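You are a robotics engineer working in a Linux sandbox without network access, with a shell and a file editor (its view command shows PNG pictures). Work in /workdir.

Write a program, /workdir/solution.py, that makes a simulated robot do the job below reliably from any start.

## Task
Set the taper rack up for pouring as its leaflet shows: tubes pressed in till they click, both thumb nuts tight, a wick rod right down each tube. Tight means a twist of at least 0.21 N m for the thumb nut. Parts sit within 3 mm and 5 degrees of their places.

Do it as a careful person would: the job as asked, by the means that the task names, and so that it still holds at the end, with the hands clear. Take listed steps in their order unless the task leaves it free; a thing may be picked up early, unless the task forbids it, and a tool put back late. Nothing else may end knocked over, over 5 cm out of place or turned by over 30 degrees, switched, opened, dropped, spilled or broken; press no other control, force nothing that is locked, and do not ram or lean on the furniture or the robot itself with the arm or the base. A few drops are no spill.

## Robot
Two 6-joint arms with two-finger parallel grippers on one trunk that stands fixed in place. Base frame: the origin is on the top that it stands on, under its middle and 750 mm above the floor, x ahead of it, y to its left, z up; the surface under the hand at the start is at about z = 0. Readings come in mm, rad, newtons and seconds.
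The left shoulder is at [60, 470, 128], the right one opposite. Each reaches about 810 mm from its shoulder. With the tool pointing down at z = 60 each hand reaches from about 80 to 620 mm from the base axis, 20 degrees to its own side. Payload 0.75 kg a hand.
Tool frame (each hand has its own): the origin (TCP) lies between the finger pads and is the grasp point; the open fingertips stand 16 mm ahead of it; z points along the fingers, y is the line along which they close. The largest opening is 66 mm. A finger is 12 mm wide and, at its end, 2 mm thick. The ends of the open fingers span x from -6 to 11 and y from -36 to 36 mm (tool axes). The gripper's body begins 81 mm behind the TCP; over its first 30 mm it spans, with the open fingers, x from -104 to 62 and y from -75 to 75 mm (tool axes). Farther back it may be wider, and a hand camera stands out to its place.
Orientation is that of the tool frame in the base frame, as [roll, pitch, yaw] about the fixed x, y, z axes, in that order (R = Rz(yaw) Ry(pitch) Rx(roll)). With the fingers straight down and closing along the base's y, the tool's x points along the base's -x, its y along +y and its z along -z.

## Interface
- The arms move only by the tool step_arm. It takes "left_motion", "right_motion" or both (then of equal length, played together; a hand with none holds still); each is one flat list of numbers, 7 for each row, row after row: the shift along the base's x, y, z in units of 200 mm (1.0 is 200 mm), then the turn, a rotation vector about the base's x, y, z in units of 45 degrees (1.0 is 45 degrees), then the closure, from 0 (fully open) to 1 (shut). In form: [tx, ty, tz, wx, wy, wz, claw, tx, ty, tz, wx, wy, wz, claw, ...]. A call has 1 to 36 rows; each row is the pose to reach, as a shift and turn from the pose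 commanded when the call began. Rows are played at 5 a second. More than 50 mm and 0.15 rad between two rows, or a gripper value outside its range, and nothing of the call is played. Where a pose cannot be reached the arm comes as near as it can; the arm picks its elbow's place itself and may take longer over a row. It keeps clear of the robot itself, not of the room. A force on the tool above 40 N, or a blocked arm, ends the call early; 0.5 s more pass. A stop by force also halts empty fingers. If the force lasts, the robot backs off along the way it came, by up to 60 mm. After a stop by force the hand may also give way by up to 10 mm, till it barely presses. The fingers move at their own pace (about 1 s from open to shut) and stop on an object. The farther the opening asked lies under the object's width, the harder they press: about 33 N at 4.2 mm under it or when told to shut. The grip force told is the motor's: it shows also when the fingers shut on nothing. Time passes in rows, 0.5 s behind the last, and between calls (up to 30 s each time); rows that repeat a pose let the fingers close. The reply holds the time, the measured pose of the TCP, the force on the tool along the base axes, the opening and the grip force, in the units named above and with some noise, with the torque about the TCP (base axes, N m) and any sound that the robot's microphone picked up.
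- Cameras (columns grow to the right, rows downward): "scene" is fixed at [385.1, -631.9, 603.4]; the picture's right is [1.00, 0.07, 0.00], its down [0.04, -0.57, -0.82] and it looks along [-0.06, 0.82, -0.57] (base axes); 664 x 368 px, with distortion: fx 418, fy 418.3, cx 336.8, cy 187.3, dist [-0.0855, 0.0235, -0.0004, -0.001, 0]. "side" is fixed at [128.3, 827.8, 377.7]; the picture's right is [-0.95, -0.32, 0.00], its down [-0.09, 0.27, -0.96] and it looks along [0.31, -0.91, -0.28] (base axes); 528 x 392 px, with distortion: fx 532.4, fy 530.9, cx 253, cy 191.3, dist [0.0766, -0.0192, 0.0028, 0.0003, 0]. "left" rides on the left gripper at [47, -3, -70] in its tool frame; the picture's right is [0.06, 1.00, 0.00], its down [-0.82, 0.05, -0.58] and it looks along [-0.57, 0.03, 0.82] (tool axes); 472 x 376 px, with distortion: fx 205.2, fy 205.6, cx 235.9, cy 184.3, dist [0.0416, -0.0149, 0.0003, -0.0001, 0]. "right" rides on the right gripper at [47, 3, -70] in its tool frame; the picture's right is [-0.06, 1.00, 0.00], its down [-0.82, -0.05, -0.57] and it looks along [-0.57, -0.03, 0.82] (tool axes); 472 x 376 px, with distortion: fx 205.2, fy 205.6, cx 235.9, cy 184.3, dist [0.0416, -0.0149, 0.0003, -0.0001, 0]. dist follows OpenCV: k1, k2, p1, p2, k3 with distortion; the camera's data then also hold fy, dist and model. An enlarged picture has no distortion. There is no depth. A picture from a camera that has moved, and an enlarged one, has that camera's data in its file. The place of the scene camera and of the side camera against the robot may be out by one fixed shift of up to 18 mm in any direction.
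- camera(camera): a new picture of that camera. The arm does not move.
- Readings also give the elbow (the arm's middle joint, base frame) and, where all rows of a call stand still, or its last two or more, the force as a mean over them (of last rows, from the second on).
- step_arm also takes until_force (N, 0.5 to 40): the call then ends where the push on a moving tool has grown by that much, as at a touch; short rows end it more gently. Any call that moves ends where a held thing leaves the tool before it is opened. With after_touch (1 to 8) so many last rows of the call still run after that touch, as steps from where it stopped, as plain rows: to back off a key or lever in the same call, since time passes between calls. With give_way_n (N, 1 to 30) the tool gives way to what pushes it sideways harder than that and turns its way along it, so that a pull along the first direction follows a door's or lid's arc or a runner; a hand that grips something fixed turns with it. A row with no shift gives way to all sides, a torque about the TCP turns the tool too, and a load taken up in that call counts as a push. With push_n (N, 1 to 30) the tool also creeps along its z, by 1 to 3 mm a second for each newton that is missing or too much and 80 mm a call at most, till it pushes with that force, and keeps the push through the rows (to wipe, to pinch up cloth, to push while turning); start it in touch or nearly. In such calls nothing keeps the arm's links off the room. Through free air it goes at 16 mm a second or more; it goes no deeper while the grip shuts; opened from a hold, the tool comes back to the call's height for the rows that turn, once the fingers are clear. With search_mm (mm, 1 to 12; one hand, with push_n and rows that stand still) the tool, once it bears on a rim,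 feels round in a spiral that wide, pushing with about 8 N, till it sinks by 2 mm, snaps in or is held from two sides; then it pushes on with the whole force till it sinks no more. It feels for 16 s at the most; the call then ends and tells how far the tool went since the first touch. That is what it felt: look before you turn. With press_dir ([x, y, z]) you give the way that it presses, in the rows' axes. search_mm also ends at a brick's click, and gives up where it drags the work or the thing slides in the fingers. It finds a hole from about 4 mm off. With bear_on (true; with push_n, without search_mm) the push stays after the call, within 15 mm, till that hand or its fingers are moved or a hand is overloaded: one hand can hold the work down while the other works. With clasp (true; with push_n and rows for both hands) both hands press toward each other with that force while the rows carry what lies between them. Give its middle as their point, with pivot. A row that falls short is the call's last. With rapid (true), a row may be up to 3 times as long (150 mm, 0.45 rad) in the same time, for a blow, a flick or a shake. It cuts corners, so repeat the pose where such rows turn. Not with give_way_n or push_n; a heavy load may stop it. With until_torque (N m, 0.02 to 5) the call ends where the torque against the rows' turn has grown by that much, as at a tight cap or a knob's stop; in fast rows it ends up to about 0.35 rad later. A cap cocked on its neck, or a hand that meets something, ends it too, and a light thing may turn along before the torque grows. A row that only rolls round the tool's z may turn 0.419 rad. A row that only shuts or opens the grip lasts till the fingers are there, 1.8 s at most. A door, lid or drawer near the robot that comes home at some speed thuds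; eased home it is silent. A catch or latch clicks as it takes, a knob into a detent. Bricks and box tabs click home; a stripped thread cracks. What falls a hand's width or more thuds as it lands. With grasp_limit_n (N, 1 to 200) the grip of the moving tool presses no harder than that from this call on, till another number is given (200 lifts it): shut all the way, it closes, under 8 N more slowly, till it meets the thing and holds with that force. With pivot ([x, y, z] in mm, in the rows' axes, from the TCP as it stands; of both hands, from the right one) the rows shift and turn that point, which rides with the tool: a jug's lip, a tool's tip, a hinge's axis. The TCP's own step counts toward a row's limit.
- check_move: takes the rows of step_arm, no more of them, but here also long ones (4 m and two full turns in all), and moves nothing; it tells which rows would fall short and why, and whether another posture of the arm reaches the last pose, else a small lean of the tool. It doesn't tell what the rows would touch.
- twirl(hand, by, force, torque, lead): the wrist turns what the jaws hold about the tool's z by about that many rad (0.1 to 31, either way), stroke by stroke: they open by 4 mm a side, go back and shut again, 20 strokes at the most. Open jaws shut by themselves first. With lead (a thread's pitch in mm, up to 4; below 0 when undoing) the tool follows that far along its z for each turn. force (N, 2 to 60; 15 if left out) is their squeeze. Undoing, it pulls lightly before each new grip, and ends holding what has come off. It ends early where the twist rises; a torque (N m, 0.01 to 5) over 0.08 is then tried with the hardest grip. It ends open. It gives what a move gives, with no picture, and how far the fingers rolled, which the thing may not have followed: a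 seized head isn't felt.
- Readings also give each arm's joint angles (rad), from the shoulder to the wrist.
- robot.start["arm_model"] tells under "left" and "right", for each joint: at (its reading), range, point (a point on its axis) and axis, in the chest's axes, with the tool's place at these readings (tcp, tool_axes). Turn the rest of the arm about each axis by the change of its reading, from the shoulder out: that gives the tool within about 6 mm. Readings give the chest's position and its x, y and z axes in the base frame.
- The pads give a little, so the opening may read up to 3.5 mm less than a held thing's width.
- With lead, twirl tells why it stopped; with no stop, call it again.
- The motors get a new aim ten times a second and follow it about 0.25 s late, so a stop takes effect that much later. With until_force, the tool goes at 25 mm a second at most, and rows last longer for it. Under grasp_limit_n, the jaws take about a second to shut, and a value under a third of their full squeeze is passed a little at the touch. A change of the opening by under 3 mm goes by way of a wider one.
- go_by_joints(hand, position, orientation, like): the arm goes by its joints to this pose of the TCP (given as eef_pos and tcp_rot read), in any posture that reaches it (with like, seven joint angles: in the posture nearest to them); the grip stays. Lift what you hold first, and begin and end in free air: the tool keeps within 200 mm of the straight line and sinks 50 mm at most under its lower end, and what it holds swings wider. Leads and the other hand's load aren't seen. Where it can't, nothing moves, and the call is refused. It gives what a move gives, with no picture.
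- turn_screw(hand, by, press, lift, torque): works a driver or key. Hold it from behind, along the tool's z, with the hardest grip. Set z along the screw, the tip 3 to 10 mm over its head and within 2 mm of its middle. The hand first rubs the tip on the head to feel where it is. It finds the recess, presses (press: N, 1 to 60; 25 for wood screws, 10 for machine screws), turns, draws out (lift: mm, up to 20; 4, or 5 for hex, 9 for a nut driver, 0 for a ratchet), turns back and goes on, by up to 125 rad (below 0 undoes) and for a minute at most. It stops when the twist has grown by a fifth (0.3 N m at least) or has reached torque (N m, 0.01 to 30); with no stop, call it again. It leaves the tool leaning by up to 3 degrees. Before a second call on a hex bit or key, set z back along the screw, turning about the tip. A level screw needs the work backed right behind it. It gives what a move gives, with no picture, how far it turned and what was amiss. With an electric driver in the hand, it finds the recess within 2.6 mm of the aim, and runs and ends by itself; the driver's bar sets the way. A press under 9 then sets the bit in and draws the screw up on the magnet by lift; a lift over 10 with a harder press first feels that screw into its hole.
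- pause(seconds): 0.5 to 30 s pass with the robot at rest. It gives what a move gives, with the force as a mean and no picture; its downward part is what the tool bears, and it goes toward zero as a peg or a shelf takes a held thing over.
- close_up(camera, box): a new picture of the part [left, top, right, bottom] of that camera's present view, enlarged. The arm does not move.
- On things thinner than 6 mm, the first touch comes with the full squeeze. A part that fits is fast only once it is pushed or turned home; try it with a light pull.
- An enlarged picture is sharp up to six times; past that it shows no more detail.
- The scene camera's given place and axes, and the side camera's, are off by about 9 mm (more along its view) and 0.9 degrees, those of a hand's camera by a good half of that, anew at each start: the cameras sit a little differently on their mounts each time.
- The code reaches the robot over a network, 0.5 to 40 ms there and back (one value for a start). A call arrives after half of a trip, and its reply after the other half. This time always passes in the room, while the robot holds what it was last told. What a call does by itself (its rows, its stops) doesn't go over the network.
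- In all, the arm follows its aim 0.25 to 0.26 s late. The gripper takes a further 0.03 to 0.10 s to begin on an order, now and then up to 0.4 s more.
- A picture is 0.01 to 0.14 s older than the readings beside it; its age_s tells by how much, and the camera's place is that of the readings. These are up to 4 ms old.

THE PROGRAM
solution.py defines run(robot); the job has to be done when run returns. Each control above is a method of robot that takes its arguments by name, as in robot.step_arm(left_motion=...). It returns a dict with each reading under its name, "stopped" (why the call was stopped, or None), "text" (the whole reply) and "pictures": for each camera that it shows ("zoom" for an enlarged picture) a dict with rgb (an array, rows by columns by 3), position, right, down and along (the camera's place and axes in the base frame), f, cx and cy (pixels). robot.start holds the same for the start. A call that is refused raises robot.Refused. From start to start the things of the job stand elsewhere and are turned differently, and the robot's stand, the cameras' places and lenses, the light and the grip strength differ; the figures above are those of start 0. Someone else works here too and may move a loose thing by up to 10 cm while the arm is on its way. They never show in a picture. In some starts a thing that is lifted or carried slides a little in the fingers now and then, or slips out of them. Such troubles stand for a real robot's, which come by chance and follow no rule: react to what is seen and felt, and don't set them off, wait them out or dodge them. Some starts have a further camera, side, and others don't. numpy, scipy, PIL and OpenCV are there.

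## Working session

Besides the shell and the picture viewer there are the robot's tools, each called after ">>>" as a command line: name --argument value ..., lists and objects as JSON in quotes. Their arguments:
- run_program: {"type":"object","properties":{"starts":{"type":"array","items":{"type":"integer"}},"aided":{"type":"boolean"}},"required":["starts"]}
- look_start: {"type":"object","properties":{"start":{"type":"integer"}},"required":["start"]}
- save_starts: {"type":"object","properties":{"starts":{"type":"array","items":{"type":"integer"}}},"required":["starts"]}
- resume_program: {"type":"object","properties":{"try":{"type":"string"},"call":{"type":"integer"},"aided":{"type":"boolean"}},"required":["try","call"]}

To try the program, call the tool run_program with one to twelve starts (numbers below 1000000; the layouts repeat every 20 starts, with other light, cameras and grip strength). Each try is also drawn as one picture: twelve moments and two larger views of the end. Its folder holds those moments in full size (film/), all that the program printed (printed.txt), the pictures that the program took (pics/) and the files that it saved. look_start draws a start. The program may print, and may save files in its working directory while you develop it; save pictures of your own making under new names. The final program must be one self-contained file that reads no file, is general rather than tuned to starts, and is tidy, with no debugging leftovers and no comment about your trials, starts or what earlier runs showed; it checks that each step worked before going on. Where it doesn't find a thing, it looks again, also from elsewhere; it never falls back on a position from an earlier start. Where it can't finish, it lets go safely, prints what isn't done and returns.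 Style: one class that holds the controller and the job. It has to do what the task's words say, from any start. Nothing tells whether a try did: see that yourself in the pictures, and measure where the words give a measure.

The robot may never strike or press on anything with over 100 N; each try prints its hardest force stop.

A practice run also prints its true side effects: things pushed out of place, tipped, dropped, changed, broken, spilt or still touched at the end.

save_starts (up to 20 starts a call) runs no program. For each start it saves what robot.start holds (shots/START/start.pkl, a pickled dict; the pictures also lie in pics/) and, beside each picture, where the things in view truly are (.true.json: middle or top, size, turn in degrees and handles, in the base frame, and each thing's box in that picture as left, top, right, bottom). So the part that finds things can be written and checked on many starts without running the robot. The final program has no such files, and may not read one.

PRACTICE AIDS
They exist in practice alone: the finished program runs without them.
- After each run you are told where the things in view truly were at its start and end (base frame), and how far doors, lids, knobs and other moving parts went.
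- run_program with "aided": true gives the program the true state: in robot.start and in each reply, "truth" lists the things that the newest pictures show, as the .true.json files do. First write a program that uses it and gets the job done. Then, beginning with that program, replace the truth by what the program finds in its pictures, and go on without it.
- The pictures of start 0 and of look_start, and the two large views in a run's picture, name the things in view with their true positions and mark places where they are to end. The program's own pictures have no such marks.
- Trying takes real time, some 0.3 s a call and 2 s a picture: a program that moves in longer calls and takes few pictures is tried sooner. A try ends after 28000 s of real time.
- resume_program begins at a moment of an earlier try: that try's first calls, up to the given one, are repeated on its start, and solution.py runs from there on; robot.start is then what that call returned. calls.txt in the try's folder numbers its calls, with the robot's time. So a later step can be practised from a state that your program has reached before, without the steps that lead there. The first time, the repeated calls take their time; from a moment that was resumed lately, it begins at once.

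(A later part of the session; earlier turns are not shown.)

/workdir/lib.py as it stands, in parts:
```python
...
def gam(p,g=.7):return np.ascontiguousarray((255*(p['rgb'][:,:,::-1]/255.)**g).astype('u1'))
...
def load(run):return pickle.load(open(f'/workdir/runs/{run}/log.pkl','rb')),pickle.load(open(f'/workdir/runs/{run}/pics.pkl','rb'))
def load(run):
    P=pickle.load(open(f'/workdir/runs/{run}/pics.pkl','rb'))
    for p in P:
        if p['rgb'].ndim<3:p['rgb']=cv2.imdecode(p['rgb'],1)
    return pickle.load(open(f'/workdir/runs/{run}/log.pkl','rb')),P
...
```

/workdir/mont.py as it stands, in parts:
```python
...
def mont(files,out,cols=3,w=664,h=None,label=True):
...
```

```bash
cd /workdir; cat src/6steps.py
```

```text
    # Gripping and carrying

    def obstacles(self, but=None, axis=None):
        """Points on everything that stands on the table, but for one thing and for what is gripped at an upright axis."""
        points = np.vstack([self.extent(thing) for thing in self.things if thing is not but and thing.pose is not None])
        return points if axis is None else points[np.linalg.norm(points[:, :2] - axis[:2], axis=1) > 13]

    def best_pose(self, arm, poses, gap, points, most=580, height=0):
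        """Of (cost, pose) pairs, the cheapest one that the arm reaches, also that much higher, with room for the hand."""
        points, rated = points[np.linalg.norm(points - poses[0][1][:3, 3], axis=1) < 230], []
        for cost, goal in poses:
            length = stretch(arm, raised(goal, height))
            if length < most:
                room = min(clearance(raised(goal, z), gap, points) for z in (0, 12, 30, 60))
                rated.append((cost + max(0, length - 555) / 40 + max(0, 9 - room) / 3 + 10 * (room < 1), goal))
        best = np.inf, None
        for cost, goal in sorted(rated, key=lambda pair: pair[0]):
            if cost >= best[0]:
                break
            angles, miss = posture(arm, goal)
            cost += 3 * max(0, 0.4 - angles[WRIST])
            if miss < 1 and angles[ELBOW] < 2.75 and cost < best[0]:
                best = cost, goal
        return best

    def around(self, arm, point, tilts, span=150):
        """(cost, pose) pairs for the TCP at a point, facing all ways, with these tilts in degrees."""
        return [(abs(off) / 120 + tilt / 40, pose(point, tool_axes(bearing(arm, point) + off * DEG, tilt * DEG)))
                for tilt in tilts for off in range(-span, span + 1, 10)]

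    def grasp(self, arm, goal, gap, shape, where, tip, width, but=None):
        """Comes down on a part that stands at pose where, shuts the fingers and checks what they hold."""
        arm.claw, grip = 1 - gap / 66, inv(where) @ goal
        self.approach(arm, leaned(arm, raised(goal, 45)))
        shots = [self.shoot(arm), self.shoot(arm, carry(where, surface(shape[1])))]
        lever = adjoint(pose(grip[:3, 3]))
        where, share = self.spot(shape, where, lever @ spread(0.6, 1.8) @ lever.T, shots, but)
        if share < 0.42:
            raise RuntimeError('the part is no longer where it was seen')
        goal = pose(carry(where, grip[:3, 3]), turn(UP * apart(goal, where @ grip)[2]) @ goal[:3, :3])
        self.settle(arm, leaned(arm, raised(goal, 34)), (0, 0, 0), 1.0)
        if self.travel(arm, goal, 6, until_force=10)['stopped']:
            raise RuntimeError('the fingers met something on the way down')
        if np.linalg.norm(apart(self.tool(arm), goal)[3:5]) > 2.5:
            self.settle(arm, goal, (0, 0, 0), 1.3)
        self.jaws(arm, 0, grasp_limit_n=200)
        if not width - 4.5 < self.sense(arm, 'finger_gap') < width + 2:
            raise RuntimeError('the fingers did not shut on the part')
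        held = inv(self.tool(arm)) @ where
        held[1, 3] -= carry(held, grip[:3, 3])[1]
        arm.load = SimpleNamespace(shape=shape, held=held, width=width, own_tip=np.array(tip, float), tip=carry(held, tip))

    def lift(self, arm, height):
        self.travel(arm, leaned(arm, raised(self.tool(arm), height), self.lowest(arm), 595), 7)

    def holds(self, arm):
        return arm.load is not None and self.sense(arm, 'finger_gap') > arm.load.width - 6

    def check_load(self, arm, shots, cov):
        """Measures how the part lies in the fingers."""
        load = arm.load
        if not self.holds(arm):
            raise RuntimeError('the part has left the fingers')
        lever = adjoint(pose(inv(load.held)[:3, 3]))
        seen, share, _ = self.fit(load.shape, inv(arm.mount) @ load.held, lever @ cov @ lever.T, shots)
        if share > 0.45:
            load.held = arm.mount @ seen
            load.tip = carry(load.held, load.own_tip)
        return share > 0.45

    def upright(self, arm, goal, seat):
        """The tool pose nearest to goal that holds the part along the seat's z with its tip at the seat."""
        axis = goal[:3, :3] @ arm.load.held[:3, 2]
        axes = turn(unit(np.cross(axis, seat[:3, 2])) * np.arccos(min(1, axis @ seat[:3, 2]))) @ goal[:3, :3]
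        return pose(seat[:3, 3] - axes @ arm.load.tip, axes)

    def tip_from(self, arm, seat):
        return carry(inv(seat) @ self.tool(arm), self.lowest(arm))

    def release(self, arm, gap, height=45):
        self.jaws(arm, gap)
        arm.load = None
        self.lift(arm, height)

    def standing_parts(self, arm, block):
        """Poses of the parts that stand in a block."""
        found = [entry for entry in self.slots(block, self.inspect(arm, block)) if entry[0] > 0.52]
        if not found:
            raise RuntimeError(f'the {block.name} is empty')
        block.parts = [(block.parts[0][0], slot) for _, slot, _ in found]
        return [where for _, _, where in found]

    def plan_pick(self, arm, places, tilt, depth, gap):
        """Cost, number and tool pose of the handiest of these upright parts, gripped that far under its top."""
        plans = []
        for k, where in enumerate(places):
            poses = self.around(arm, carry(where, (0, 0, -depth)), [tilt])
            cost, goal = self.best_pose(arm, poses, gap, self.obstacles(axis=where[:3, 3]), 590, 40)
            plans.append((cost + reach(arm, where[:3, 3]) / 200, k, goal))
        return min(plans, key=lambda plan: plan[0])

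    def take_from(self, arm, block, goal, depth, gap, length, width):
        """Takes a part out of a block, with the tool tilted as at the goal."""
        places = self.standing_parts(arm, block)
        _, k, pick = self.plan_pick(arm, places, np.arccos(-goal[2, 2]) / DEG, depth, gap)
        if pick is None:
            raise RuntimeError(f'the {block.name} is out of reach')
        part = block.parts.pop(k)
        try:
            self.grasp(arm, pick, gap, part[0], places[k], (0, 0, -length), width)
        finally:
            block.parts += [] if arm.load else [part]
        self.lift(arm, 45)

    def add_to_rack(self, shape, place):
        self.rack.shape = joined(self.rack.shape, shape, place)

    def on_rack(self, x, z):
        return self.rack.pose @ pose((x, 0, z))

    def check_seat(self, arm, shape, place, cov, points=((0, 0, 0),)):
        """How far these points of a part lie above their place on the rack; None if the part does not show there."""
        seat = self.rack.pose @ pose(place)
        shots = [self.shoot(arm, carry(seat, surface(joined(shape, shape, 12 * UP)[1])))]
        where, share = self.spot(shape, seat, cov, shots)
        return carry(inv(seat) @ where, points)[:, 2].max() if share > 0.5 else None

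    # The rack: drawn a little toward the robot where its posts or holes are out of easy reach

    def strain(self, where):
        """By how much the work on a rack that stands there lies beyond the arms' easy reach."""
        posts, holes = (carry(where, [(x, 0, 0) for x in xs]) for xs in (POSTS, HOLES))
        rods = self.where(self.rod_block)[:3, 3]
        far = [np.min([reach(arm, posts) for arm in self.arms], 0).max(), reach(self.left, holes).max(),
               np.min([np.maximum(reach(arm, holes), reach(arm, rods)) for arm in self.arms], 0).max()]
        return np.maximum(np.array(far) - (527, 605, 700), 0) @ (2, 1, 1)

    def plan_swing(self):
        """The post to draw and the rack's pose once it has swung round its other end; None to leave the rack."""
        rack, here, points = self.rack, self.where(self.rack), self.obstacles(but=self.rack)
        gap = footprint_gap(rack, here, points).min()
        plans = [(self.strain(here) - 30, None)]
        for x, way in itertools.product(POSTS, (-1, 1)):
            heel = here @ pose((-1.1 * x, 0, 0))
            for angle in range(2, 25):
                there = heel @ flat(0, 0, way * angle * DEG) @ inv(heel) @ here
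                off, room = apart(rack.home, there), footprint_gap(rack, there, points).min()
                if room < min(gap, 4) or np.linalg.norm(off[3:]) > 43 or abs(off[2]) > 24 * DEG:
                    break
                plans.append((self.strain(there) + 0.3 * angle + 0.8 * max(0, min(gap, 20) - room), (x, there)))
        return min(plans, key=lambda plan: plan[0])[1]

    def plan_post(self, arm, x):
        point = self.on_rack(x, 46)[:3, 3]
        return self.best_pose(arm, self.around(arm, point, range(10, 46, 5), 90), 44, self.obstacles(axis=point), height=45)

    def swing_rack(self):
        rack = self.rack
        for _ in range(3):
            plan = self.plan_swing()
            if plan is None:
                return
            arm = min(self.arms, key=lambda arm: self.plan_post(arm, plan[0])[0])
            self.inspect(arm, rack)
            x, place = self.plan_swing() or plan
            pick = self.plan_post(arm, x)[1]
            if pick is None:
                raise RuntimeError('the rack is out of reach')
            self.grasp(arm, pick, 44, rack.shape, rack.pose, (x, 0, 0), 16, rack)
            goal = raised(place @ inv(arm.load.held), 2)
            for _ in range(3):
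                left = apart(self.tool(arm), goal)
                if np.linalg.norm(left[3:5]) < 4 or self.step(arm, np.linspace(0 * left, left, 16)[1:], until_force=25)['stopped']:
                    break
            self.suppose(rack, self.state[rack.slot] + apart(self.where(rack), self.tool(arm) @ arm.load.held)[[3, 4, 2]], (8, 8, 0.08))
            self.release(arm, 60)
            self.inspect(arm, rack)

    # Tubes

    def set_tube(self, x):
        arm, depth = self.left, 15
        poses = self.around(arm, carry(self.where(self.rack), (x, 0, TUBE_TOP - depth)), range(0, 41, 5), 90)
        goal = self.best_pose(arm, poses, 30, self.obstacles(), height=30)[1]
        if goal is None:
            raise RuntimeError('the rack is out of reach')
        if not arm.load:
            self.take_from(arm, self.tube_block, goal, depth, 40, TUBE_LENGTH, 22)
        seat = self.where(self.rack) @ pose((x, 0, BASE_TOP))
        self.fly(arm, leaned(arm, self.upright(arm, goal, raised(seat, 28)), arm.load.tip), until_force=10)
        shots = self.look(arm, self.rack, carry(seat, surface([box((-50, -50, 0), (50, 50, 0)), drum(0, 0, 0, 125, 12)])))
        if not shots:
            self.inspect(arm, self.rack)
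            raise RuntimeError('the rack was not where it had been seen')
        self.check_load(arm, shots, spread((3, 3, 0.01), (2, 2, 6)))
        seat, latched = self.on_rack(x, BASE_TOP), self.latched
        self.settle(arm, self.upright(arm, goal, raised(seat, 4)), arm.load.tip)
        for depth, force in ((26, 9), (8, 12)):
            self.sink(arm, depth, force)
            if self.latched > latched:
                self.release(arm, 30)
                self.tubes_in.append(x)
                self.add_to_rack(tube_shape(), (x, 0, TUBE_TOP))
                return
        raise RuntimeError('the tube does not click in')

    def press_tubes(self):
        """Presses on one tube after the other, by its rim or its rod, till all that were heard to pop out have clicked again."""
        arm, tips = self.left, np.array([3.0, 0.0, 16.0])
        for x in self.tubes_in[::-1] * 2:
            if self.latched >= len(self.tubes_in):
                return
            top, gap = (ROD_TOP, 2) if x in self.rods_in else (TUBE_TOP, 13)
            arm.claw = 1 - gap / 66
            self.inspect(arm, self.rack)
            point = self.on_rack(x, top + 3)[:3, 3]
            poses = [(cost, goal @ pose(-tips)) for cost, goal in self.around(arm, point, range(0, 31, 3), 90)]
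            goal = self.best_pose(arm, poses, gap, self.obstacles(axis=point), 590, 12)[1]
            if goal is None:
                raise RuntimeError('a tube is out of reach')
            self.fly(arm, leaned(arm, raised(goal, 25), tips))
            self.settle(arm, raised(goal, 9), tips)
            self.sink(arm, 24, 11)
            self.lift(arm, 40)
        if self.latched < len(self.tubes_in):
            raise RuntimeError('a tube that has popped out does not click in again')
```

```bash
cd /workdir; cat src/7more.py src/7zrun.py src/8dev.py src/9run.py x_a.py; cat lib.py
```

```text
    # Trough

    def plan_trough(self, arms):
        """The arm, its pose on the trough and its pose with the trough on the rack."""
        plans, points = [], self.obstacles(but=self.trough)
        for arm in arms:
            for tilt in (0, 8, 16, 24):
                grips = [flat(0, 0, yaw) @ pose((0, 0, 17), tool_axes(0, tilt * DEG)) for yaw in (0, np.pi)]
                ends = []
                for where, height in ((self.where(self.trough), 0), (raised(self.where(self.rack), SHOULDER_TOP), 45)):
                    poses = [(abs(wrap(heading(-(where @ grip)[:3, 0]) - bearing(arm, where[:3, 3]))) / 2, where @ grip)
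                             for grip in grips]
                    ends.append(self.best_pose(arm, poses, 60, points if height == 0 else points - 50 * UP, height=height))
                plans.append((ends[0][0] + ends[1][0] + tilt / 30, arm, ends[0][1], ends[1][1]))
        cost, *plan = min(plans, key=lambda plan: plan[0])
        if np.isinf(cost):
            raise RuntimeError('the trough is out of reach')
        return plan

    def take_trough(self):
        trough = self.trough
        self.inspect(self.plan_trough(self.arms)[0], trough)
        arm, pick, trough.place = self.plan_trough(self.arms)
        self.grasp(arm, trough.pose @ inv(self.where(trough)) @ pick, 62, trough.shape, trough.pose, (0, 0, 0), 49.6, trough)
        trough.pose = None
        self.lift(arm, 45)

    def set_trough(self):
        if not self.carrier():
            self.take_trough()
        arm, ends = self.carrier(), [(x, 0, 0) for x in POSTS]
        self.check_load(arm, self.inspect(arm, self.rack)[:1], spread((0.5, 3, 0.5), (2, 0.5, 2)))
        held = arm.load.held
        seats = [self.on_rack(0, SHOULDER_TOP) @ flat(0, 0, yaw) for yaw in (0, np.pi)]
        seat = max(seats, key=lambda seat: seat[:3, 0] @ (self.trough.place @ held)[:3, 0])
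        self.fly(arm, raised(seat @ inv(held), 36))
        self.settle(arm, raised(seat @ inv(held), 27), carry(held, ends), 0.6)
        self.sink(arm, 18, 6)
        if carry(inv(seat) @ self.tool(arm) @ held, ends)[:, 2].max() > 14:
            raise RuntimeError('the trough does not go down over the studs')
        self.release(arm, 62)
        height = self.check_seat(arm, trough_shape(), (0, 0, SHOULDER_TOP), spread((2, 2, 0.4), (1.5, 1.5, 5)), ends)
        print('trough height', height)
        self.add_to_rack(trough_shape(), (0, 0, SHOULDER_TOP))
        self.rack.focus = 80

    def carrier(self):
        return next((arm for arm in self.arms if arm.load), None)

    # Thumb nuts

    def plan_nut(self, arm, nut, tilts):
        poses = self.around(arm, carry(nut.pose, (0, 0, 20.5)), tilts)
        return self.best_pose(arm, poses, 42, self.obstacles(but=nut), 595, 20)

    def take_nut(self, arm, nut, tilts):
        self.inspect(arm, nut)
        goal = self.plan_nut(arm, nut, tilts)[1]
        if goal is None:
            raise RuntimeError('a nut is out of reach')
        self.grasp(arm, goal, 42, nut.shape, nut.pose, (0, 0, 0), 27.8, nut)
        nut.pose, arm.load.thing = None, nut
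        self.lift(arm, 45)

    def free_place(self, arms):
        """A place on the table with room for the hand all round, in easy reach of these arms."""
        points = self.obstacles()
        places = np.array([(x, y, 0) for x in range(140, 381, 15) for y in range(-160, 321, 15)], float)
        room = np.array([(np.linalg.norm(points[:, :2] - place[:2], axis=1) - points[:, 2] * 0.7).min() for place in places])
        lengths = np.array([reach(arm, places) for arm in arms])
        return places[np.argmax(np.minimum(room, 60) - np.maximum(np.abs(lengths - 400) - 130, 0).sum(0) - lengths.sum(0) / 100)]

    def put_down(self, arm, arms):
        """Sets what the hand holds on a free place of the table."""
        place, tilt = self.free_place(arms), np.arccos(min(1, -arm.load.held[2, 2]))
        goal = self.upright(arm, pose(place, tool_axes(bearing(arm, place), tilt)), pose(place))
        self.fly(arm, raised(goal, 14), until_force=8)
        self.sink(arm, 28, 5)
        where = self.tool(arm) @ arm.load.held
        self.release(arm, min(66, arm.load.width + 14))
        return where

    def fetch_nut(self, arm):
        """Takes a nut straight from above; one that cannot be had like that is first set down in the open."""
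        loose = [nut for nut in self.nuts if nut.pose is not None]
        if not loose:
            raise RuntimeError('no loose nut is known')
        rated = [(self.plan_nut(arm, nut, [0])[0], reach(arm, nut.pose[:3, 3]), nut) for nut in loose]
        cost, _, nut = min(rated, key=lambda entry: 1000 * (entry[0] > 4) + entry[1])
        if cost > 4:
            tilts = range(0, 31, 10)
            helper = min(self.arms, key=lambda helper: self.plan_nut(helper, nut, tilts)[0])
            self.take_nut(helper, nut, tilts)
            nut.pose = self.put_down(helper, [arm, helper])
            self.suppose(nut, (*nut.pose[:2, 3], 0), (4, 4, 0.1))
        self.take_nut(arm, nut, [0])

    def start_nut(self, arm, x):
        """Puts a nut on the plain end of a stud."""
        if not arm.load:
            self.fetch_nut(arm)
        top = carry(self.where(self.rack), (x, 0, STUD_TOP))
        azimuth = bearing(arm, top) + wrap(self.state[self.rack.slot][2] + np.pi / 2 - bearing(arm, top), np.pi)
        self.view(arm, top, 150, azimuth)
        self.take_aim(arm)
        if not self.look(arm, self.rack, top + surface([box((-40, -40, -12), (40, 40, -12))])):
            self.inspect(arm, self.rack)
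            raise RuntimeError('the rack was not where it had been seen')
        close = self.shoot(arm, carry(self.tool(arm) @ arm.load.held, surface(arm.load.shape[1])))
        self.check_load(arm, [close], spread((2, 2, 0.01), 2))
        stud = self.on_rack(x, STUD_TOP)
        goal = self.upright(arm, pose(top, tool_axes(azimuth)), stud)
        self.travel(arm, leaned(arm, raised(goal, 14), arm.load.tip, 605), 10)
        self.settle(arm, raised(goal, 4), arm.load.tip, 0.6)
        self.sink(arm, 14, 6, 0.8)
        if self.tip_from(arm, stud)[2] > -2.2:
            raise RuntimeError('the nut does not go on its stud')
        self.nuts_on.append(x)
        arm.load = None

    def wrist_room(self, arm, way):
        """How far the last joint can still turn clockwise (way 1) or back (way -1), with that sign."""
        return 2.8 * way - np.sign(arm.axes[5] @ arm.tool[:3, 2]) * self.angles(arm)[5]

    def new_grip(self, arm, stud, bottom, force):
        """Opens, winds the wrist back, follows the nut down and grips it with that force."""
        self.jaws(arm, 42)
        self.roll(arm, self.wrist_room(arm, -1))
        drop = np.clip(self.tip_from(arm, stud)[2] - bottom - 4.5, -1.0, 2.2)
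        self.step(arm, [np.r_[np.zeros(5), -drop]])
        self.jaws(arm, 0, grasp_limit_n=force)
        if not 23 < self.sense(arm, 'finger_gap') < 31:
            raise RuntimeError('the nut is not between the fingers')

    def tighten(self, arm):
        """Turns in small steps till the twist is well over the mark or the pads slip; returns the twist in N m."""
        twists = [0.0]
        while len(twists) < 16 and max(twists) < 0.37 and (len(twists) < 6 or max(twists) > 0.12):
            self.play(arm, [np.r_[arm.aim[:, 2] * angle, 0, 0, 0] for angle in (0.02, 0.04, 0.04, 0.04, 0.04)])
            twists.append(self.sense(arm, 'moment')[2])
        return np.mean(sorted(twists)[-2:]) - WRIST_FRICTION

    def set_nut(self, x):
        arm = self.nearest_arm(carry(self.where(self.rack), (x, 0, 0)))
        self.start_nut(arm, x)
        stud, bottom, seated = self.on_rack(x, STUD_TOP), -4.0, PLATE_TOP - STUD_TOP
        self.jaws(arm, 0, grasp_limit_n=10)
        for _ in range(14):
            angle, near = self.wrist_room(arm, 1), bottom < seated + 2
            stopped = self.roll(arm, angle, **({'until_torque': 0.1} if near else {}))['stopped']
            bottom -= angle * PITCH / (2 * np.pi)
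            if stopped or bottom < seated - 0.3:
                self.new_grip(arm, stud, seated, 200)
                twist = self.tighten(arm)
                if twist > 0.225:
                    self.release(arm, 44)
                    print('nut height', self.check_seat(arm, nut_shape(), (x, 0, PLATE_TOP), spread((1, 1, 0.01), (1, 1, 5))))
                    self.add_to_rack(nut_shape(), (x, 0, PLATE_TOP))
                    return twist
            self.new_grip(arm, stud, max(bottom - 0.5, seated), 10)
        raise RuntimeError('the nut does not get tight')

    # Wick rods

    def plan_rod(self, x):
        """Cost, arm and tool pose for letting a rod down a tube."""
        block, plans = self.rod_block, []
        places = [self.where(block) @ pose(slot) for _, slot in block.parts]
        point, points = carry(self.where(self.rack), (x, 0, ROD_RELEASE - ROD_GRIP)), self.obstacles()
        for arm in [self.carrier()] if self.carrier() else self.arms:
            for tilt in [np.arccos(-arm.load.held[2, 2]) / DEG] if arm.load else range(15, 56, 5):
                cost, goal = self.best_pose(arm, self.around(arm, point, [tilt], 40), 26, points, 610, 65)
                if goal is not None and not arm.load:
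                    cost += self.plan_pick(arm, places, tilt, ROD_GRIP, 26)[0]
                plans.append((cost, arm, goal))
        return min(plans, key=lambda plan: plan[0])

    def set_rod(self, x):
        cost, arm, goal = self.plan_rod(x)
        if np.isinf(cost):
            raise RuntimeError('a tube is out of reach')
        if not arm.load:
            self.take_from(arm, self.rod_block, goal, ROD_GRIP, 26, ROD_LENGTH, 12)
        tilt, mouth = np.arccos(-goal[2, 2]), carry(self.where(self.rack), (x, 0, TUBE_TOP))
        self.view(arm, mouth, 185 / np.cos(tilt + 0.2), heading(goal[:3, 2]), tilt)
        shots = self.look(arm, self.rack)
        if not shots:
            self.inspect(arm, self.rack)
            raise RuntimeError('the rack was not where it had been seen')
        close = self.shoot(arm, carry(self.tool(arm) @ arm.load.held, surface(arm.load.shape[1])))
        self.check_load(arm, [shots[0], close], spread((1.5, 1.5, 0.01), (1, 1, 3)))
        goal, tip = self.upright(arm, goal, self.on_rack(x, TUBE_TOP)), arm.load.tip
        path = [leaned(arm, raised(goal, z), carry(arm.load.held, (0, 0, -ROD_LENGTH - 0.7 * min(z, 0))), 572)
                for z in np.linspace(14, ROD_RELEASE - ROD_LENGTH - TUBE_TOP, 19)]
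        self.fly(arm, leaned(arm, raised(path[0], 18), tip))
        self.settle(arm, path[0], tip, 1.0)
        if self.step(arm, [apart(path[0], there) for there in path[1:]], until_force=7)['stopped']:
            raise RuntimeError('the rod met something on the way down')
        self.tip_from(arm, self.on_rack(x, TUBE_TOP))
        self.release(arm, 26)
        print('rod height', self.check_seat(arm, rod_shape(), (x, 0, ROD_TOP), spread((2, 2, 0.01), (2.5, 2.5, 7))))
        self.rods_in.append(x)
        self.add_to_rack(rod_shape(), (x, 0, ROD_TOP))

    # The job

    def recover(self):
        """After a mishap: lets go of what is not properly held and lifts the hands."""
        for arm in self.arms:
            if not self.holds(arm):
                arm.load = None
                if not arm.parked:
                    self.jaws(arm, self.sense(arm, 'finger_gap') + 12, grasp_limit_n=200)
            self.rise(arm)

    def persist(self, step, *arguments, tries=4):
        for left in reversed(range(tries)):
            try:
                return step(*arguments)
            except RuntimeError as mishap:
                print(f'{step.__name__}: {mishap}')
                self.recover()
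                if not left:
                    raise

    def run(self):
        self.persist(self.survey)
        self.persist(self.swing_rack)
        for x in sorted(HOLES, key=lambda x: -reach(self.left, carry(self.where(self.rack), (x, 0, 0)))):
            self.persist(self.set_tube, x, tries=6)
        self.persist(self.press_tubes)
        self.persist(self.set_trough)
        self.persist(self.press_tubes)
        for x in sorted(POSTS, key=lambda x: reach(self.left, carry(self.where(self.rack), (x, 0, 0)))):
            print('twist', self.persist(self.set_nut, x, tries=6))
        self.persist(self.press_tubes)
        for x in sorted(HOLES, key=lambda x: -reach(self.right, carry(self.where(self.rack), (x, 0, 0)))):
            self.persist(self.set_rod, x)
            self.persist(self.press_tubes)
        self.inspect(self.left, self.rack)
        for arm in self.arms:
            self.park(arm)


import pickle,time,traceback
np.set_printoptions(precision=2,suppress=True,linewidth=200)
U6=np.r_[[1/DEG]*3,1,1,1]
class Dev(Job):
    def __init__(s,robot,ck=None):
        s.log=[];s.pics=[];s.t0=time.time();s.n=0;s.fits=[];s.quiet=0
        if ck: s.__dict__.update(pickle.loads(ck));s.robot=robot;print('resumed',s.n,robot.start.get('clock'),s.reading['clock'])
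        else: Job.__init__(s,robot)
        s.log.append(dict(name='start',kw={},r={k:v for k,v in robot.start.items() if k!='pictures'},n=s.n))
    def say(s,*a):print(f'#{s.n} t{s.reading["clock"]:.0f}',*a)
    def check(s,name):
        s.say('CHECKPOINT',name)
        pickle.dump({k:v for k,v in s.__dict__.items() if k not in('robot','log','pics','fits','t0')},open(f'ck_{name}.pkl','wb'))
    def call(s,name,**kw):
        s.n+=1;r=Job.call(s,name,**kw)
        s.log.append(dict(name=name,kw=kw,r={k:v for k,v in r.items() if k!='pictures'},n=s.n))
        for c,p in r.get('pictures',{}).items():
            s.pics.append(dict(p,hand=kw.get('camera'),n=s.n,tag=getattr(s,'tag',None),r={k:v for k,v in s.reading.items() if k not in('pictures','text')}))
        s.truths(r)
        if r.get('stopped') or r.get('heard'):s.say('  ',name,'STOP',str(r.get('stopped')).split('; the commanded')[0].replace('the force on the tool changed by as much as was asked','until_force'),'HEARD',r.get('heard'))
        return r
    def shoot(s,arm,points=None):
        sh=Job.shoot(s,arm,points);sh['n']=s.n;s.pics[-1].update(mount=arm.mount,camera=s.camera(sh));return sh
    def fit(s,shape,expected,cov,shots,blockers=()):
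        f=Job.fit(s,shape,expected,cov,shots,blockers);s.share=f[1];s.moved=twist_of(inv(expected)@f[0])*U6
        s.fits.append(dict(shape=shape,expected=expected,cov=cov,ns=[x['n'] for x in shots],blockers=blockers,seen=f[0],share=f[1],who=traceback.extract_stack()[-2].name));return f
    def locate(s,thing,shots,*a,**k):
        ok=Job.locate(s,thing,shots,*a,**k);s.say('locate',shots[0]['arm'].hand,thing.name,ok,'%.2f'%s.share,s.state[thing.slot]*[1,1,1/DEG],'moved',s.moved);return ok
    def spot(s,*a,**k):
        r=Job.spot(s,*a,**k);s.say('  spot %.2f'%s.share,s.moved);return r
    def check_load(s,arm,*a,**k):
        r=Job.check_load(s,arm,*a,**k);s.say('  load %.2f'%s.share,s.moved,'tip',arm.load.tip);return r
    def settle(s,arm,goal,points,*a,**k):
        n=s.n;Job.settle(s,arm,goal,points,*a,**k);s.say('  settle',s.n-n,(carry(s.tool(arm),points)-carry(goal,points)).ravel(),'stretch %.0f tilt %.0f'%(stretch(arm,goal),np.arccos(min(1,-goal[2,2]))/DEG))
    def lift(s,arm,h,*a,**k):
        T=s.tool(arm);Job.lift(s,arm,h,*a,**k);s.say('  lift',h,apart(T,s.tool(arm))*U6,'gap',s.sense(arm,'finger_gap'),'grip',s.sense(arm,'gripper_force'),'F',s.sense(arm,'ft_force'))
    def grasp(s,arm,goal,*a,**k):
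        Job.grasp(s,arm,goal,*a,**k);s.say('  grasp miss',apart(goal,s.tool(arm))*U6,'held',arm.load.held[:3,3])
    def sink(s,arm,*a,**k):
        T=s.tool(arm);r=Job.sink(s,arm,*a,**k);s.say('  sink',a,apart(T,s.tool(arm))[3:],'F',s.sense(arm,'ft_force'),'latched',s.latched);return r
    def tip_from(s,arm,seat):
        r=Job.tip_from(s,arm,seat);s.say('  tip',r);return r
    def roll(s,arm,angle,*a,**k):
        r=Job.roll(s,arm,angle,*a,**k)
        if angle>0:s.tell(arm,'stroke %.1f'%angle)
        return r
    def tighten(s,arm):
        n=len(s.log);r=Job.tighten(s,arm);s.say('  tighten',[l['r'][arm.hand+'_moment'][2] for l in s.log[n:]],'F',s.sense(arm,'ft_force'));return r
    def persist(s,step,*a,**k):
        s.say('=====',step.__name__,a)
        if step.__name__ in s.cks:s.check(step.__name__+'_'.join(map(str,a)))
        return Job.persist(s,step,*a,**k)
    cks=('set_trough','set_nut','set_rod')
    def truths(s,r):
        for t in r.get('truth',[]):
            k=(t['name'],tuple(t['centre']),t['tilt'])
            if k not in s.__dict__.setdefault('seen_truth',set()):
                s.seen_truth.add(k)
                if s.n>40:print('      TRUE',t['name'],t['centre'],t['yaw'],t['tilt'],t['foot_top_z'])
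    def tell(s,a,tag):
        s.say('  ',tag,'F',s.sense(a,'ft_force'),'M',s.sense(a,'moment'),'gap',s.sense(a,'finger_gap'))
    def true(s,*names):
        for t in s.call('camera',camera='scene').get('truth',[]):
            if t['name'] in names:print('   TRUE',t['name'],t['centre'],t['yaw'],t['tilt'],t['foot_top_z'])
    def save(s):
        for p in s.pics:p['rgb']=cv2.imencode('.png',p['rgb'])[1]
        pickle.dump(s.log,open('log.pkl','wb'));pickle.dump(s.pics,open('pics.pkl','wb'));pickle.dump(s.fits,open('fits.pkl','wb'))
CK=None
def run(robot):
    import io,contextlib
    s=Dev(robot,CK);out=io.StringIO();res='ok'
    with contextlib.redirect_stdout(out):
        try: res=experiment(s) or res
        except Exception as e: print(traceback.format_exc());res=repr(e)
    open('out.txt','w').write(out.getvalue());s.save();print(res,'wall %.0f'%(time.time()-s.t0),'latched',s.latched,*[l for l in out.getvalue().split('\n') if l[:1].isalpha() and l[0].islower()],sep=' | ')


def run(robot):
    Job(robot).run()
def experiment(s):
    s.run()
import pickle,time,glob,sys,json
exec(compile(''.join(open(_f).read() for _f in sorted(glob.glob('/workdir/src/[1-7]*.py'))),'src','exec'))
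from mont import mont
np.set_printoptions(precision=2,suppress=True,linewidth=200)
def gam(p,g=.7):return np.ascontiguousarray((255*(p['rgb'][:,:,::-1]/255.)**g).astype('u1'))
def rd(r,h):return pose(r[h+'_eef_pos'],Rotation.from_euler('xyz',r[h+'_tcp_rot']).as_matrix())
def load(run):return pickle.load(open(f'/workdir/runs/{run}/log.pkl','rb')),pickle.load(open(f'/workdir/runs/{run}/pics.pkl','rb'))
def load(run):
    P=pickle.load(open(f'/workdir/runs/{run}/pics.pkl','rb'))
    for p in P:
        if p['rgb'].ndim<3:p['rgb']=cv2.imdecode(p['rgb'],1)
    return pickle.load(open(f'/workdir/runs/{run}/log.pkl','rb')),P
def shot_of(p):
    s=dict(p,image=p['rgb'].astype('f4'),zoom=p['f']/205.2);s['mask']=finger_mask(s,p['mount'],p['r'][p['hand']+'_finger_gap']);return s
def draw(p,items,s=2):
    im=cv2.resize(gam(p,.65),None,fx=s,fy=s,interpolation=cv2.INTER_CUBIC)
    for (shape,seen,bl),col in zip(items,[(0,255,0),(255,0,255),(255,255,0),(0,0,255),(0,255,255)]*9):
        X=carry(seen,visible_edges(shape,seen,bl)[0]);X=X[in_view(p,X)]
        for u in pixels(p,X):cv2.circle(im,(int(round((u[0]+.5)*s-.5)),int(round((u[1]+.5)*s-.5))),1,col,-1)
    cv2.putText(im,str(p['n']),(5,25),0,.9,(0,255,255),2);return im
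def show(run,ns,cols=3,w=620,out='pics/m.png'):
    L,P=load(run);F=pickle.load(open(f'/workdir/runs/{run}/fits.pkl','rb'))
    return [draw(shot_of(p),[(f['shape'],f['seen'],f['blockers']) for f in F if p['n'] in f['ns']]) if 'mount' in p else gam(p) for p in P if p['n'] in ns]
def ofit(shape,e,cov,shots,bl=()):
    rng=np.random.default_rng(0)
    st=[e]+search(shape,e,cov,shots[0],bl,rng);b=max((refine(shape,x,e,cov,shots[:1],bl) for x in st),key=lambda f:f[1])
    return refine(shape,b[0],e,cov,shots,bl)
def tune(mk,x0,cases,steps=(.5,.25,.1)):
    x=np.array(x0,float);sc=lambda x:np.mean([refine(mk(*x),st,e,c,sh,bl)[1] for st,e,c,sh,bl in cases]);b=sc(x);print('start',b)
    for d in steps:
        for _ in range(4):
            imp=0
            for i in range(len(x)):
                for sg in(1,-1):
                    y=x.copy();y[i]+=sg*d;v=sc(y)
                    if v>b+1e-4:x,b,imp=y,v,1
            if not imp:break
    print(x,b);return x
def trace(run,a,b,h):
    for l in pickle.load(open(f'/workdir/runs/{run}/log.pkl','rb')):
        r=l['r'];m=l['kw'].get(h+'_motion')
        if a<=l['n']<=b and m:print(l['n'],len(m)//7,np.array(m[-7:-4])*200,'%.2f'%m[-1],r[h+'_eef_pos'],r[h+'_ft_force'],r[h+'_finger_gap'],r[h+'_joint angles'],r.get('heard') or '',r.get('stopped') or '',[k for k in r if not k.startswith(('left_','right_','chest','text','stopped','clock','heard','left j','right j'))])
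```

```bash
cd /workdir; export OMP_NUM_THREADS=1 OPENBLAS_NUM_THREADS=1; cat x_drop.py mont.py show.py; ls runs | tail -30; ls runs/019_start3; python3 - <<'E'
from lib import *
for run in('019_start3','019_start17'):
    L,P=load(run)
    for p in P:
        if p.get('tag'):
            t=p['tag']
            print(run,p['n'],p['hand'],p['rgb'].shape,'%.0f'%p['f'],t if isinstance(t,str) else (t[0],t[1]['centre'],t[1]['yaw'],t[1]['tilt']))
E
```

```text
def experiment(s):
    s.truths=lambda r:None
    s.survey();L,R=s.left,s.right;rng=np.random.default_rng(int(s.state[s.rack.slot][0]))
    def drop(arm,goal):
        s.travel(arm,goal);s.jaws(arm,50);arm.load=None;s.call('pause',seconds=2.0);arm.claw=0;s.rise(arm)
    for k,(h,dx,dy) in enumerate(((20,0,0),(90,0,0),(110,-90,-50))):
        s.take_from(L,s.tube_block,pose(axes=tool_axes(0,10*DEG)),15,40,96,22)
        drop(L,pose((dx,dy,h))@s.tool(L)) if k<2 else (s.rise(L),drop(L,pose((dx,dy,0))@s.tool(L)))
    for k,(h,dx,dy) in enumerate(((15,0,0),(80,0,0),(110,-90,60))):
        s.take_from(R,s.rod_block,pose(axes=tool_axes(0,35*DEG)),9,26,126,12)
        drop(R,pose((dx,dy,h))@s.tool(R)) if k<2 else (s.rise(R),drop(R,pose((dx,dy,0))@s.tool(R)))
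    for k,nut in enumerate(s.nuts):
        try:
            arm=s.nearest_arm(nut.pose[:3,3]);s.take_nut(arm,nut,[30]);s.rise(arm);T=s.tool(arm);p=s.free_place([arm]);az=bearing(arm,p)
            s.fly(arm,pose(p+(0,0,(40,130)[k]),tool_axes(az,(-40,-40)[k]*DEG)));drop(arm,s.tool(arm))
        except RuntimeError as e:print('nut',e);s.recover()
    try:s.take_trough();arm=s.carrier();s.rise(arm);drop(arm,s.tool(arm))
    except RuntimeError as e:print('trough',e);s.recover()
    seen={}
    for hand,*place in SURVEY:
        s.park(R if hand=='left' else L);s.tag='over';s.overview(hand,*place)
        for t in s.log[-1]['r']['truth']:
            if t['name'] in('mould tube','wick rod','thumb nut','pouring trough'):seen[t['name'],tuple(t['centre'])]=t
    for (name,c),t in seen.items():
        print(name,t['centre'],t['yaw'],t['tilt'],t['foot_top_z'])
        if t['tilt']<5 and name in('mould tube','wick rod') or c[2]<0:continue
        p=np.array(c);arm=s.nearest_arm(p);s.tag=(name,t)
        s.view(arm,p,210,bearing(arm,p));s.shoot(arm);h={'thumb nut':25,'pouring trough':130}.get(name,70);s.shoot(arm,p+surface([box((-h,-h,0),(h,h,0))]))
    s.check('end')
import sys,cv2,numpy as np,os
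def mont(files,out,cols=3,w=664,h=None,label=True):
    ims=[]
    for f in files:
        im=cv2.imread(f) if isinstance(f,str) else f
        hh=h or int(round(im.shape[0]*w/im.shape[1]))
        if not ims: H=hh
        s=min(w/im.shape[1],H/im.shape[0])
        r=cv2.resize(im,None,fx=s,fy=s,interpolation=cv2.INTER_AREA if s<1 else cv2.INTER_CUBIC)
        c=np.zeros((H,w,3),np.uint8); c[:r.shape[0],:r.shape[1]]=r[:H,:w]
        if label and isinstance(f,str): cv2.putText(c,os.path.basename(f)[:-4],(3,14),0,0.45,(0,255,255),1)
        ims.append(c)
    while len(ims)%cols: ims.append(np.zeros_like(ims[0]))
    cv2.imwrite(out,np.vstack([np.hstack(ims[i:i+cols]) for i in range(0,len(ims),cols)]))
if __name__=='__main__':
    mont(sys.argv[4:],sys.argv[1],int(sys.argv[2]),int(sys.argv[3]))
from lib import *
# show.py run n,n,n [run n,n ...]
ims=sum([show(r,[int(x) for x in ns.split(',')]) for r,ns in zip(sys.argv[1::2],sys.argv[2::2])],[])
c=min(3,len(ims)) if len(ims)!=4 else 2
mont(ims,'pics/m.png',c,{1:900,2:700,3:560}[c])
006_start4
007_start0
007_start13
007_start16
007_start4
008_start4
009_start4
010_start4
011_start16
011_start2
011_start4
011_start7
012_start4
013_start4
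014_start16
015_start2
015_start3
016_start17
016_start3
016_start9
017_start0
017_start7
018_start21
018_start26
018_start30
018_start32
018_start33
018_start35
019_start17
019_start3
calls.txt
ck_end.pkl
film
film.png
fits.pkl
log.pkl
out.txt
pics
pics.pkl
printed.txt
solution.py
019_start3 177 left (376, 472, 3) 205 over
019_start3 179 left (376, 472, 3) 205 over
019_start3 182 right (376, 472, 3) 205 over
019_start3 184 right (376, 472, 3) 205 over
019_start3 186 right (376, 472, 3) 205 ('wick rod', [320.0, -180.0, 6.0], 152.0, 90)
019_start3 187 right (376, 472, 3) 390 ('wick rod', [320.0, -180.0, 6.0], 152.0, 90)
019_start3 189 right (376, 472, 3) 205 ('wick rod', [342.0, -110.0, 15.0], 133.0, 98)
019_start3 190 right (376, 472, 3) 396 ('wick rod', [342.0, -110.0, 15.0], 133.0, 98)
019_start3 193 left (376, 472, 3) 205 ('pouring trough', [195.0, 85.0, 10.0], -122.0, 0)
019_start3 194 left (376, 472, 3) 348 ('pouring trough', [195.0, 85.0, 10.0], -122.0, 0)
019_start3 196 left (376, 472, 3) 205 ('mould tube', [374.0, 320.0, 25.0], 115.0, 108)
019_start3 197 left (376, 472, 3) 400 ('mould tube', [374.0, 320.0, 25.0], 115.0, 108)
019_start3 199 left (376, 472, 3) 205 ('thumb nut', [250.0, 333.0, 8.0], -85.0, 0)
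019_start3 200 left (376, 472, 3) 792 ('thumb nut', [250.0, 333.0, 8.0], -85.0, 0)
019_start3 203 right (376, 472, 3) 205 ('thumb nut', [282.0, -83.0, 8.0], 112.0, 0)
019_start3 204 right (376, 472, 3) 798 ('thumb nut', [282.0, -83.0, 8.0], 112.0, 0)
019_start17 179 left (376, 472, 3) 205 over
019_start17 181 left (376, 472, 3) 205 over
019_start17 184 right (376, 472, 3) 205 over
019_start17 186 right (376, 472, 3) 205 over
019_start17 188 right (376, 472, 3) 205 ('wick rod', [325.0, -63.0, 26.0], 161.0, 90)
019_start17 189 right (376, 472, 3) 384 ('wick rod', [325.0, -63.0, 26.0], 161.0, 90)
019_start17 191 right (376, 472, 3) 205 ('wick rod', [363.0, -125.0, 42.0], -2.0, 127)
019_start17 192 right (376, 472, 3) 385 ('wick rod', [363.0, -125.0, 42.0], -2.0, 127)
019_start17 194 right (376, 472, 3) 205 ('wick rod', [359.0, -223.0, 93.0], 127.0, 20)
019_start17 195 right (376, 472, 3) 388 ('wick rod', [359.0, -223.0, 93.0], 127.0, 20)
019_start17 198 left (376, 472, 3) 205 ('pouring trough', [255.0, 74.0, 10.0], -97.0, 0)
019_start17 199 left (376, 472, 3) 348 ('pouring trough', [255.0, 74.0, 10.0], -97.0, 0)
019_start17 201 left (376, 472, 3) 205 ('mould tube', [224.0, 274.0, 10.0], 63.0, 90)
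019_start17 202 left (376, 472, 3) 415 ('mould tube', [224.0, 274.0, 10.0], 63.0, 90)
019_start17 204 left (376, 472, 3) 205 ('thumb nut', [132.0, 228.0, 8.0], -22.0, 0)
019_start17 205 left (376, 472, 3) 847 ('thumb nut', [132.0, 228.0, 8.0], -22.0, 0)
019_start17 208 right (376, 472, 3) 205 ('thumb nut', [127.0, -187.0, 8.0], -134.0, 0)
019_start17 209 right (376, 472, 3) 870 ('thumb nut', [127.0, -187.0, 8.0], -134.0, 0)
```

```bash
cd /workdir; export OMP_NUM_THREADS=1 OPENBLAS_NUM_THREADS=1; python3 - <<'E'
from lib import *
ims=[]
for run,ns in(('019_start3',(177,182,184,187,190,197)),('019_start17',(179,184,189,192,195,202))):
    L,P=load(run)
    ims+=[gam(p) for p in P if p['n'] in ns]
mont(ims,'pics/m.png',4,472)
E
```

```text
(no output)
```

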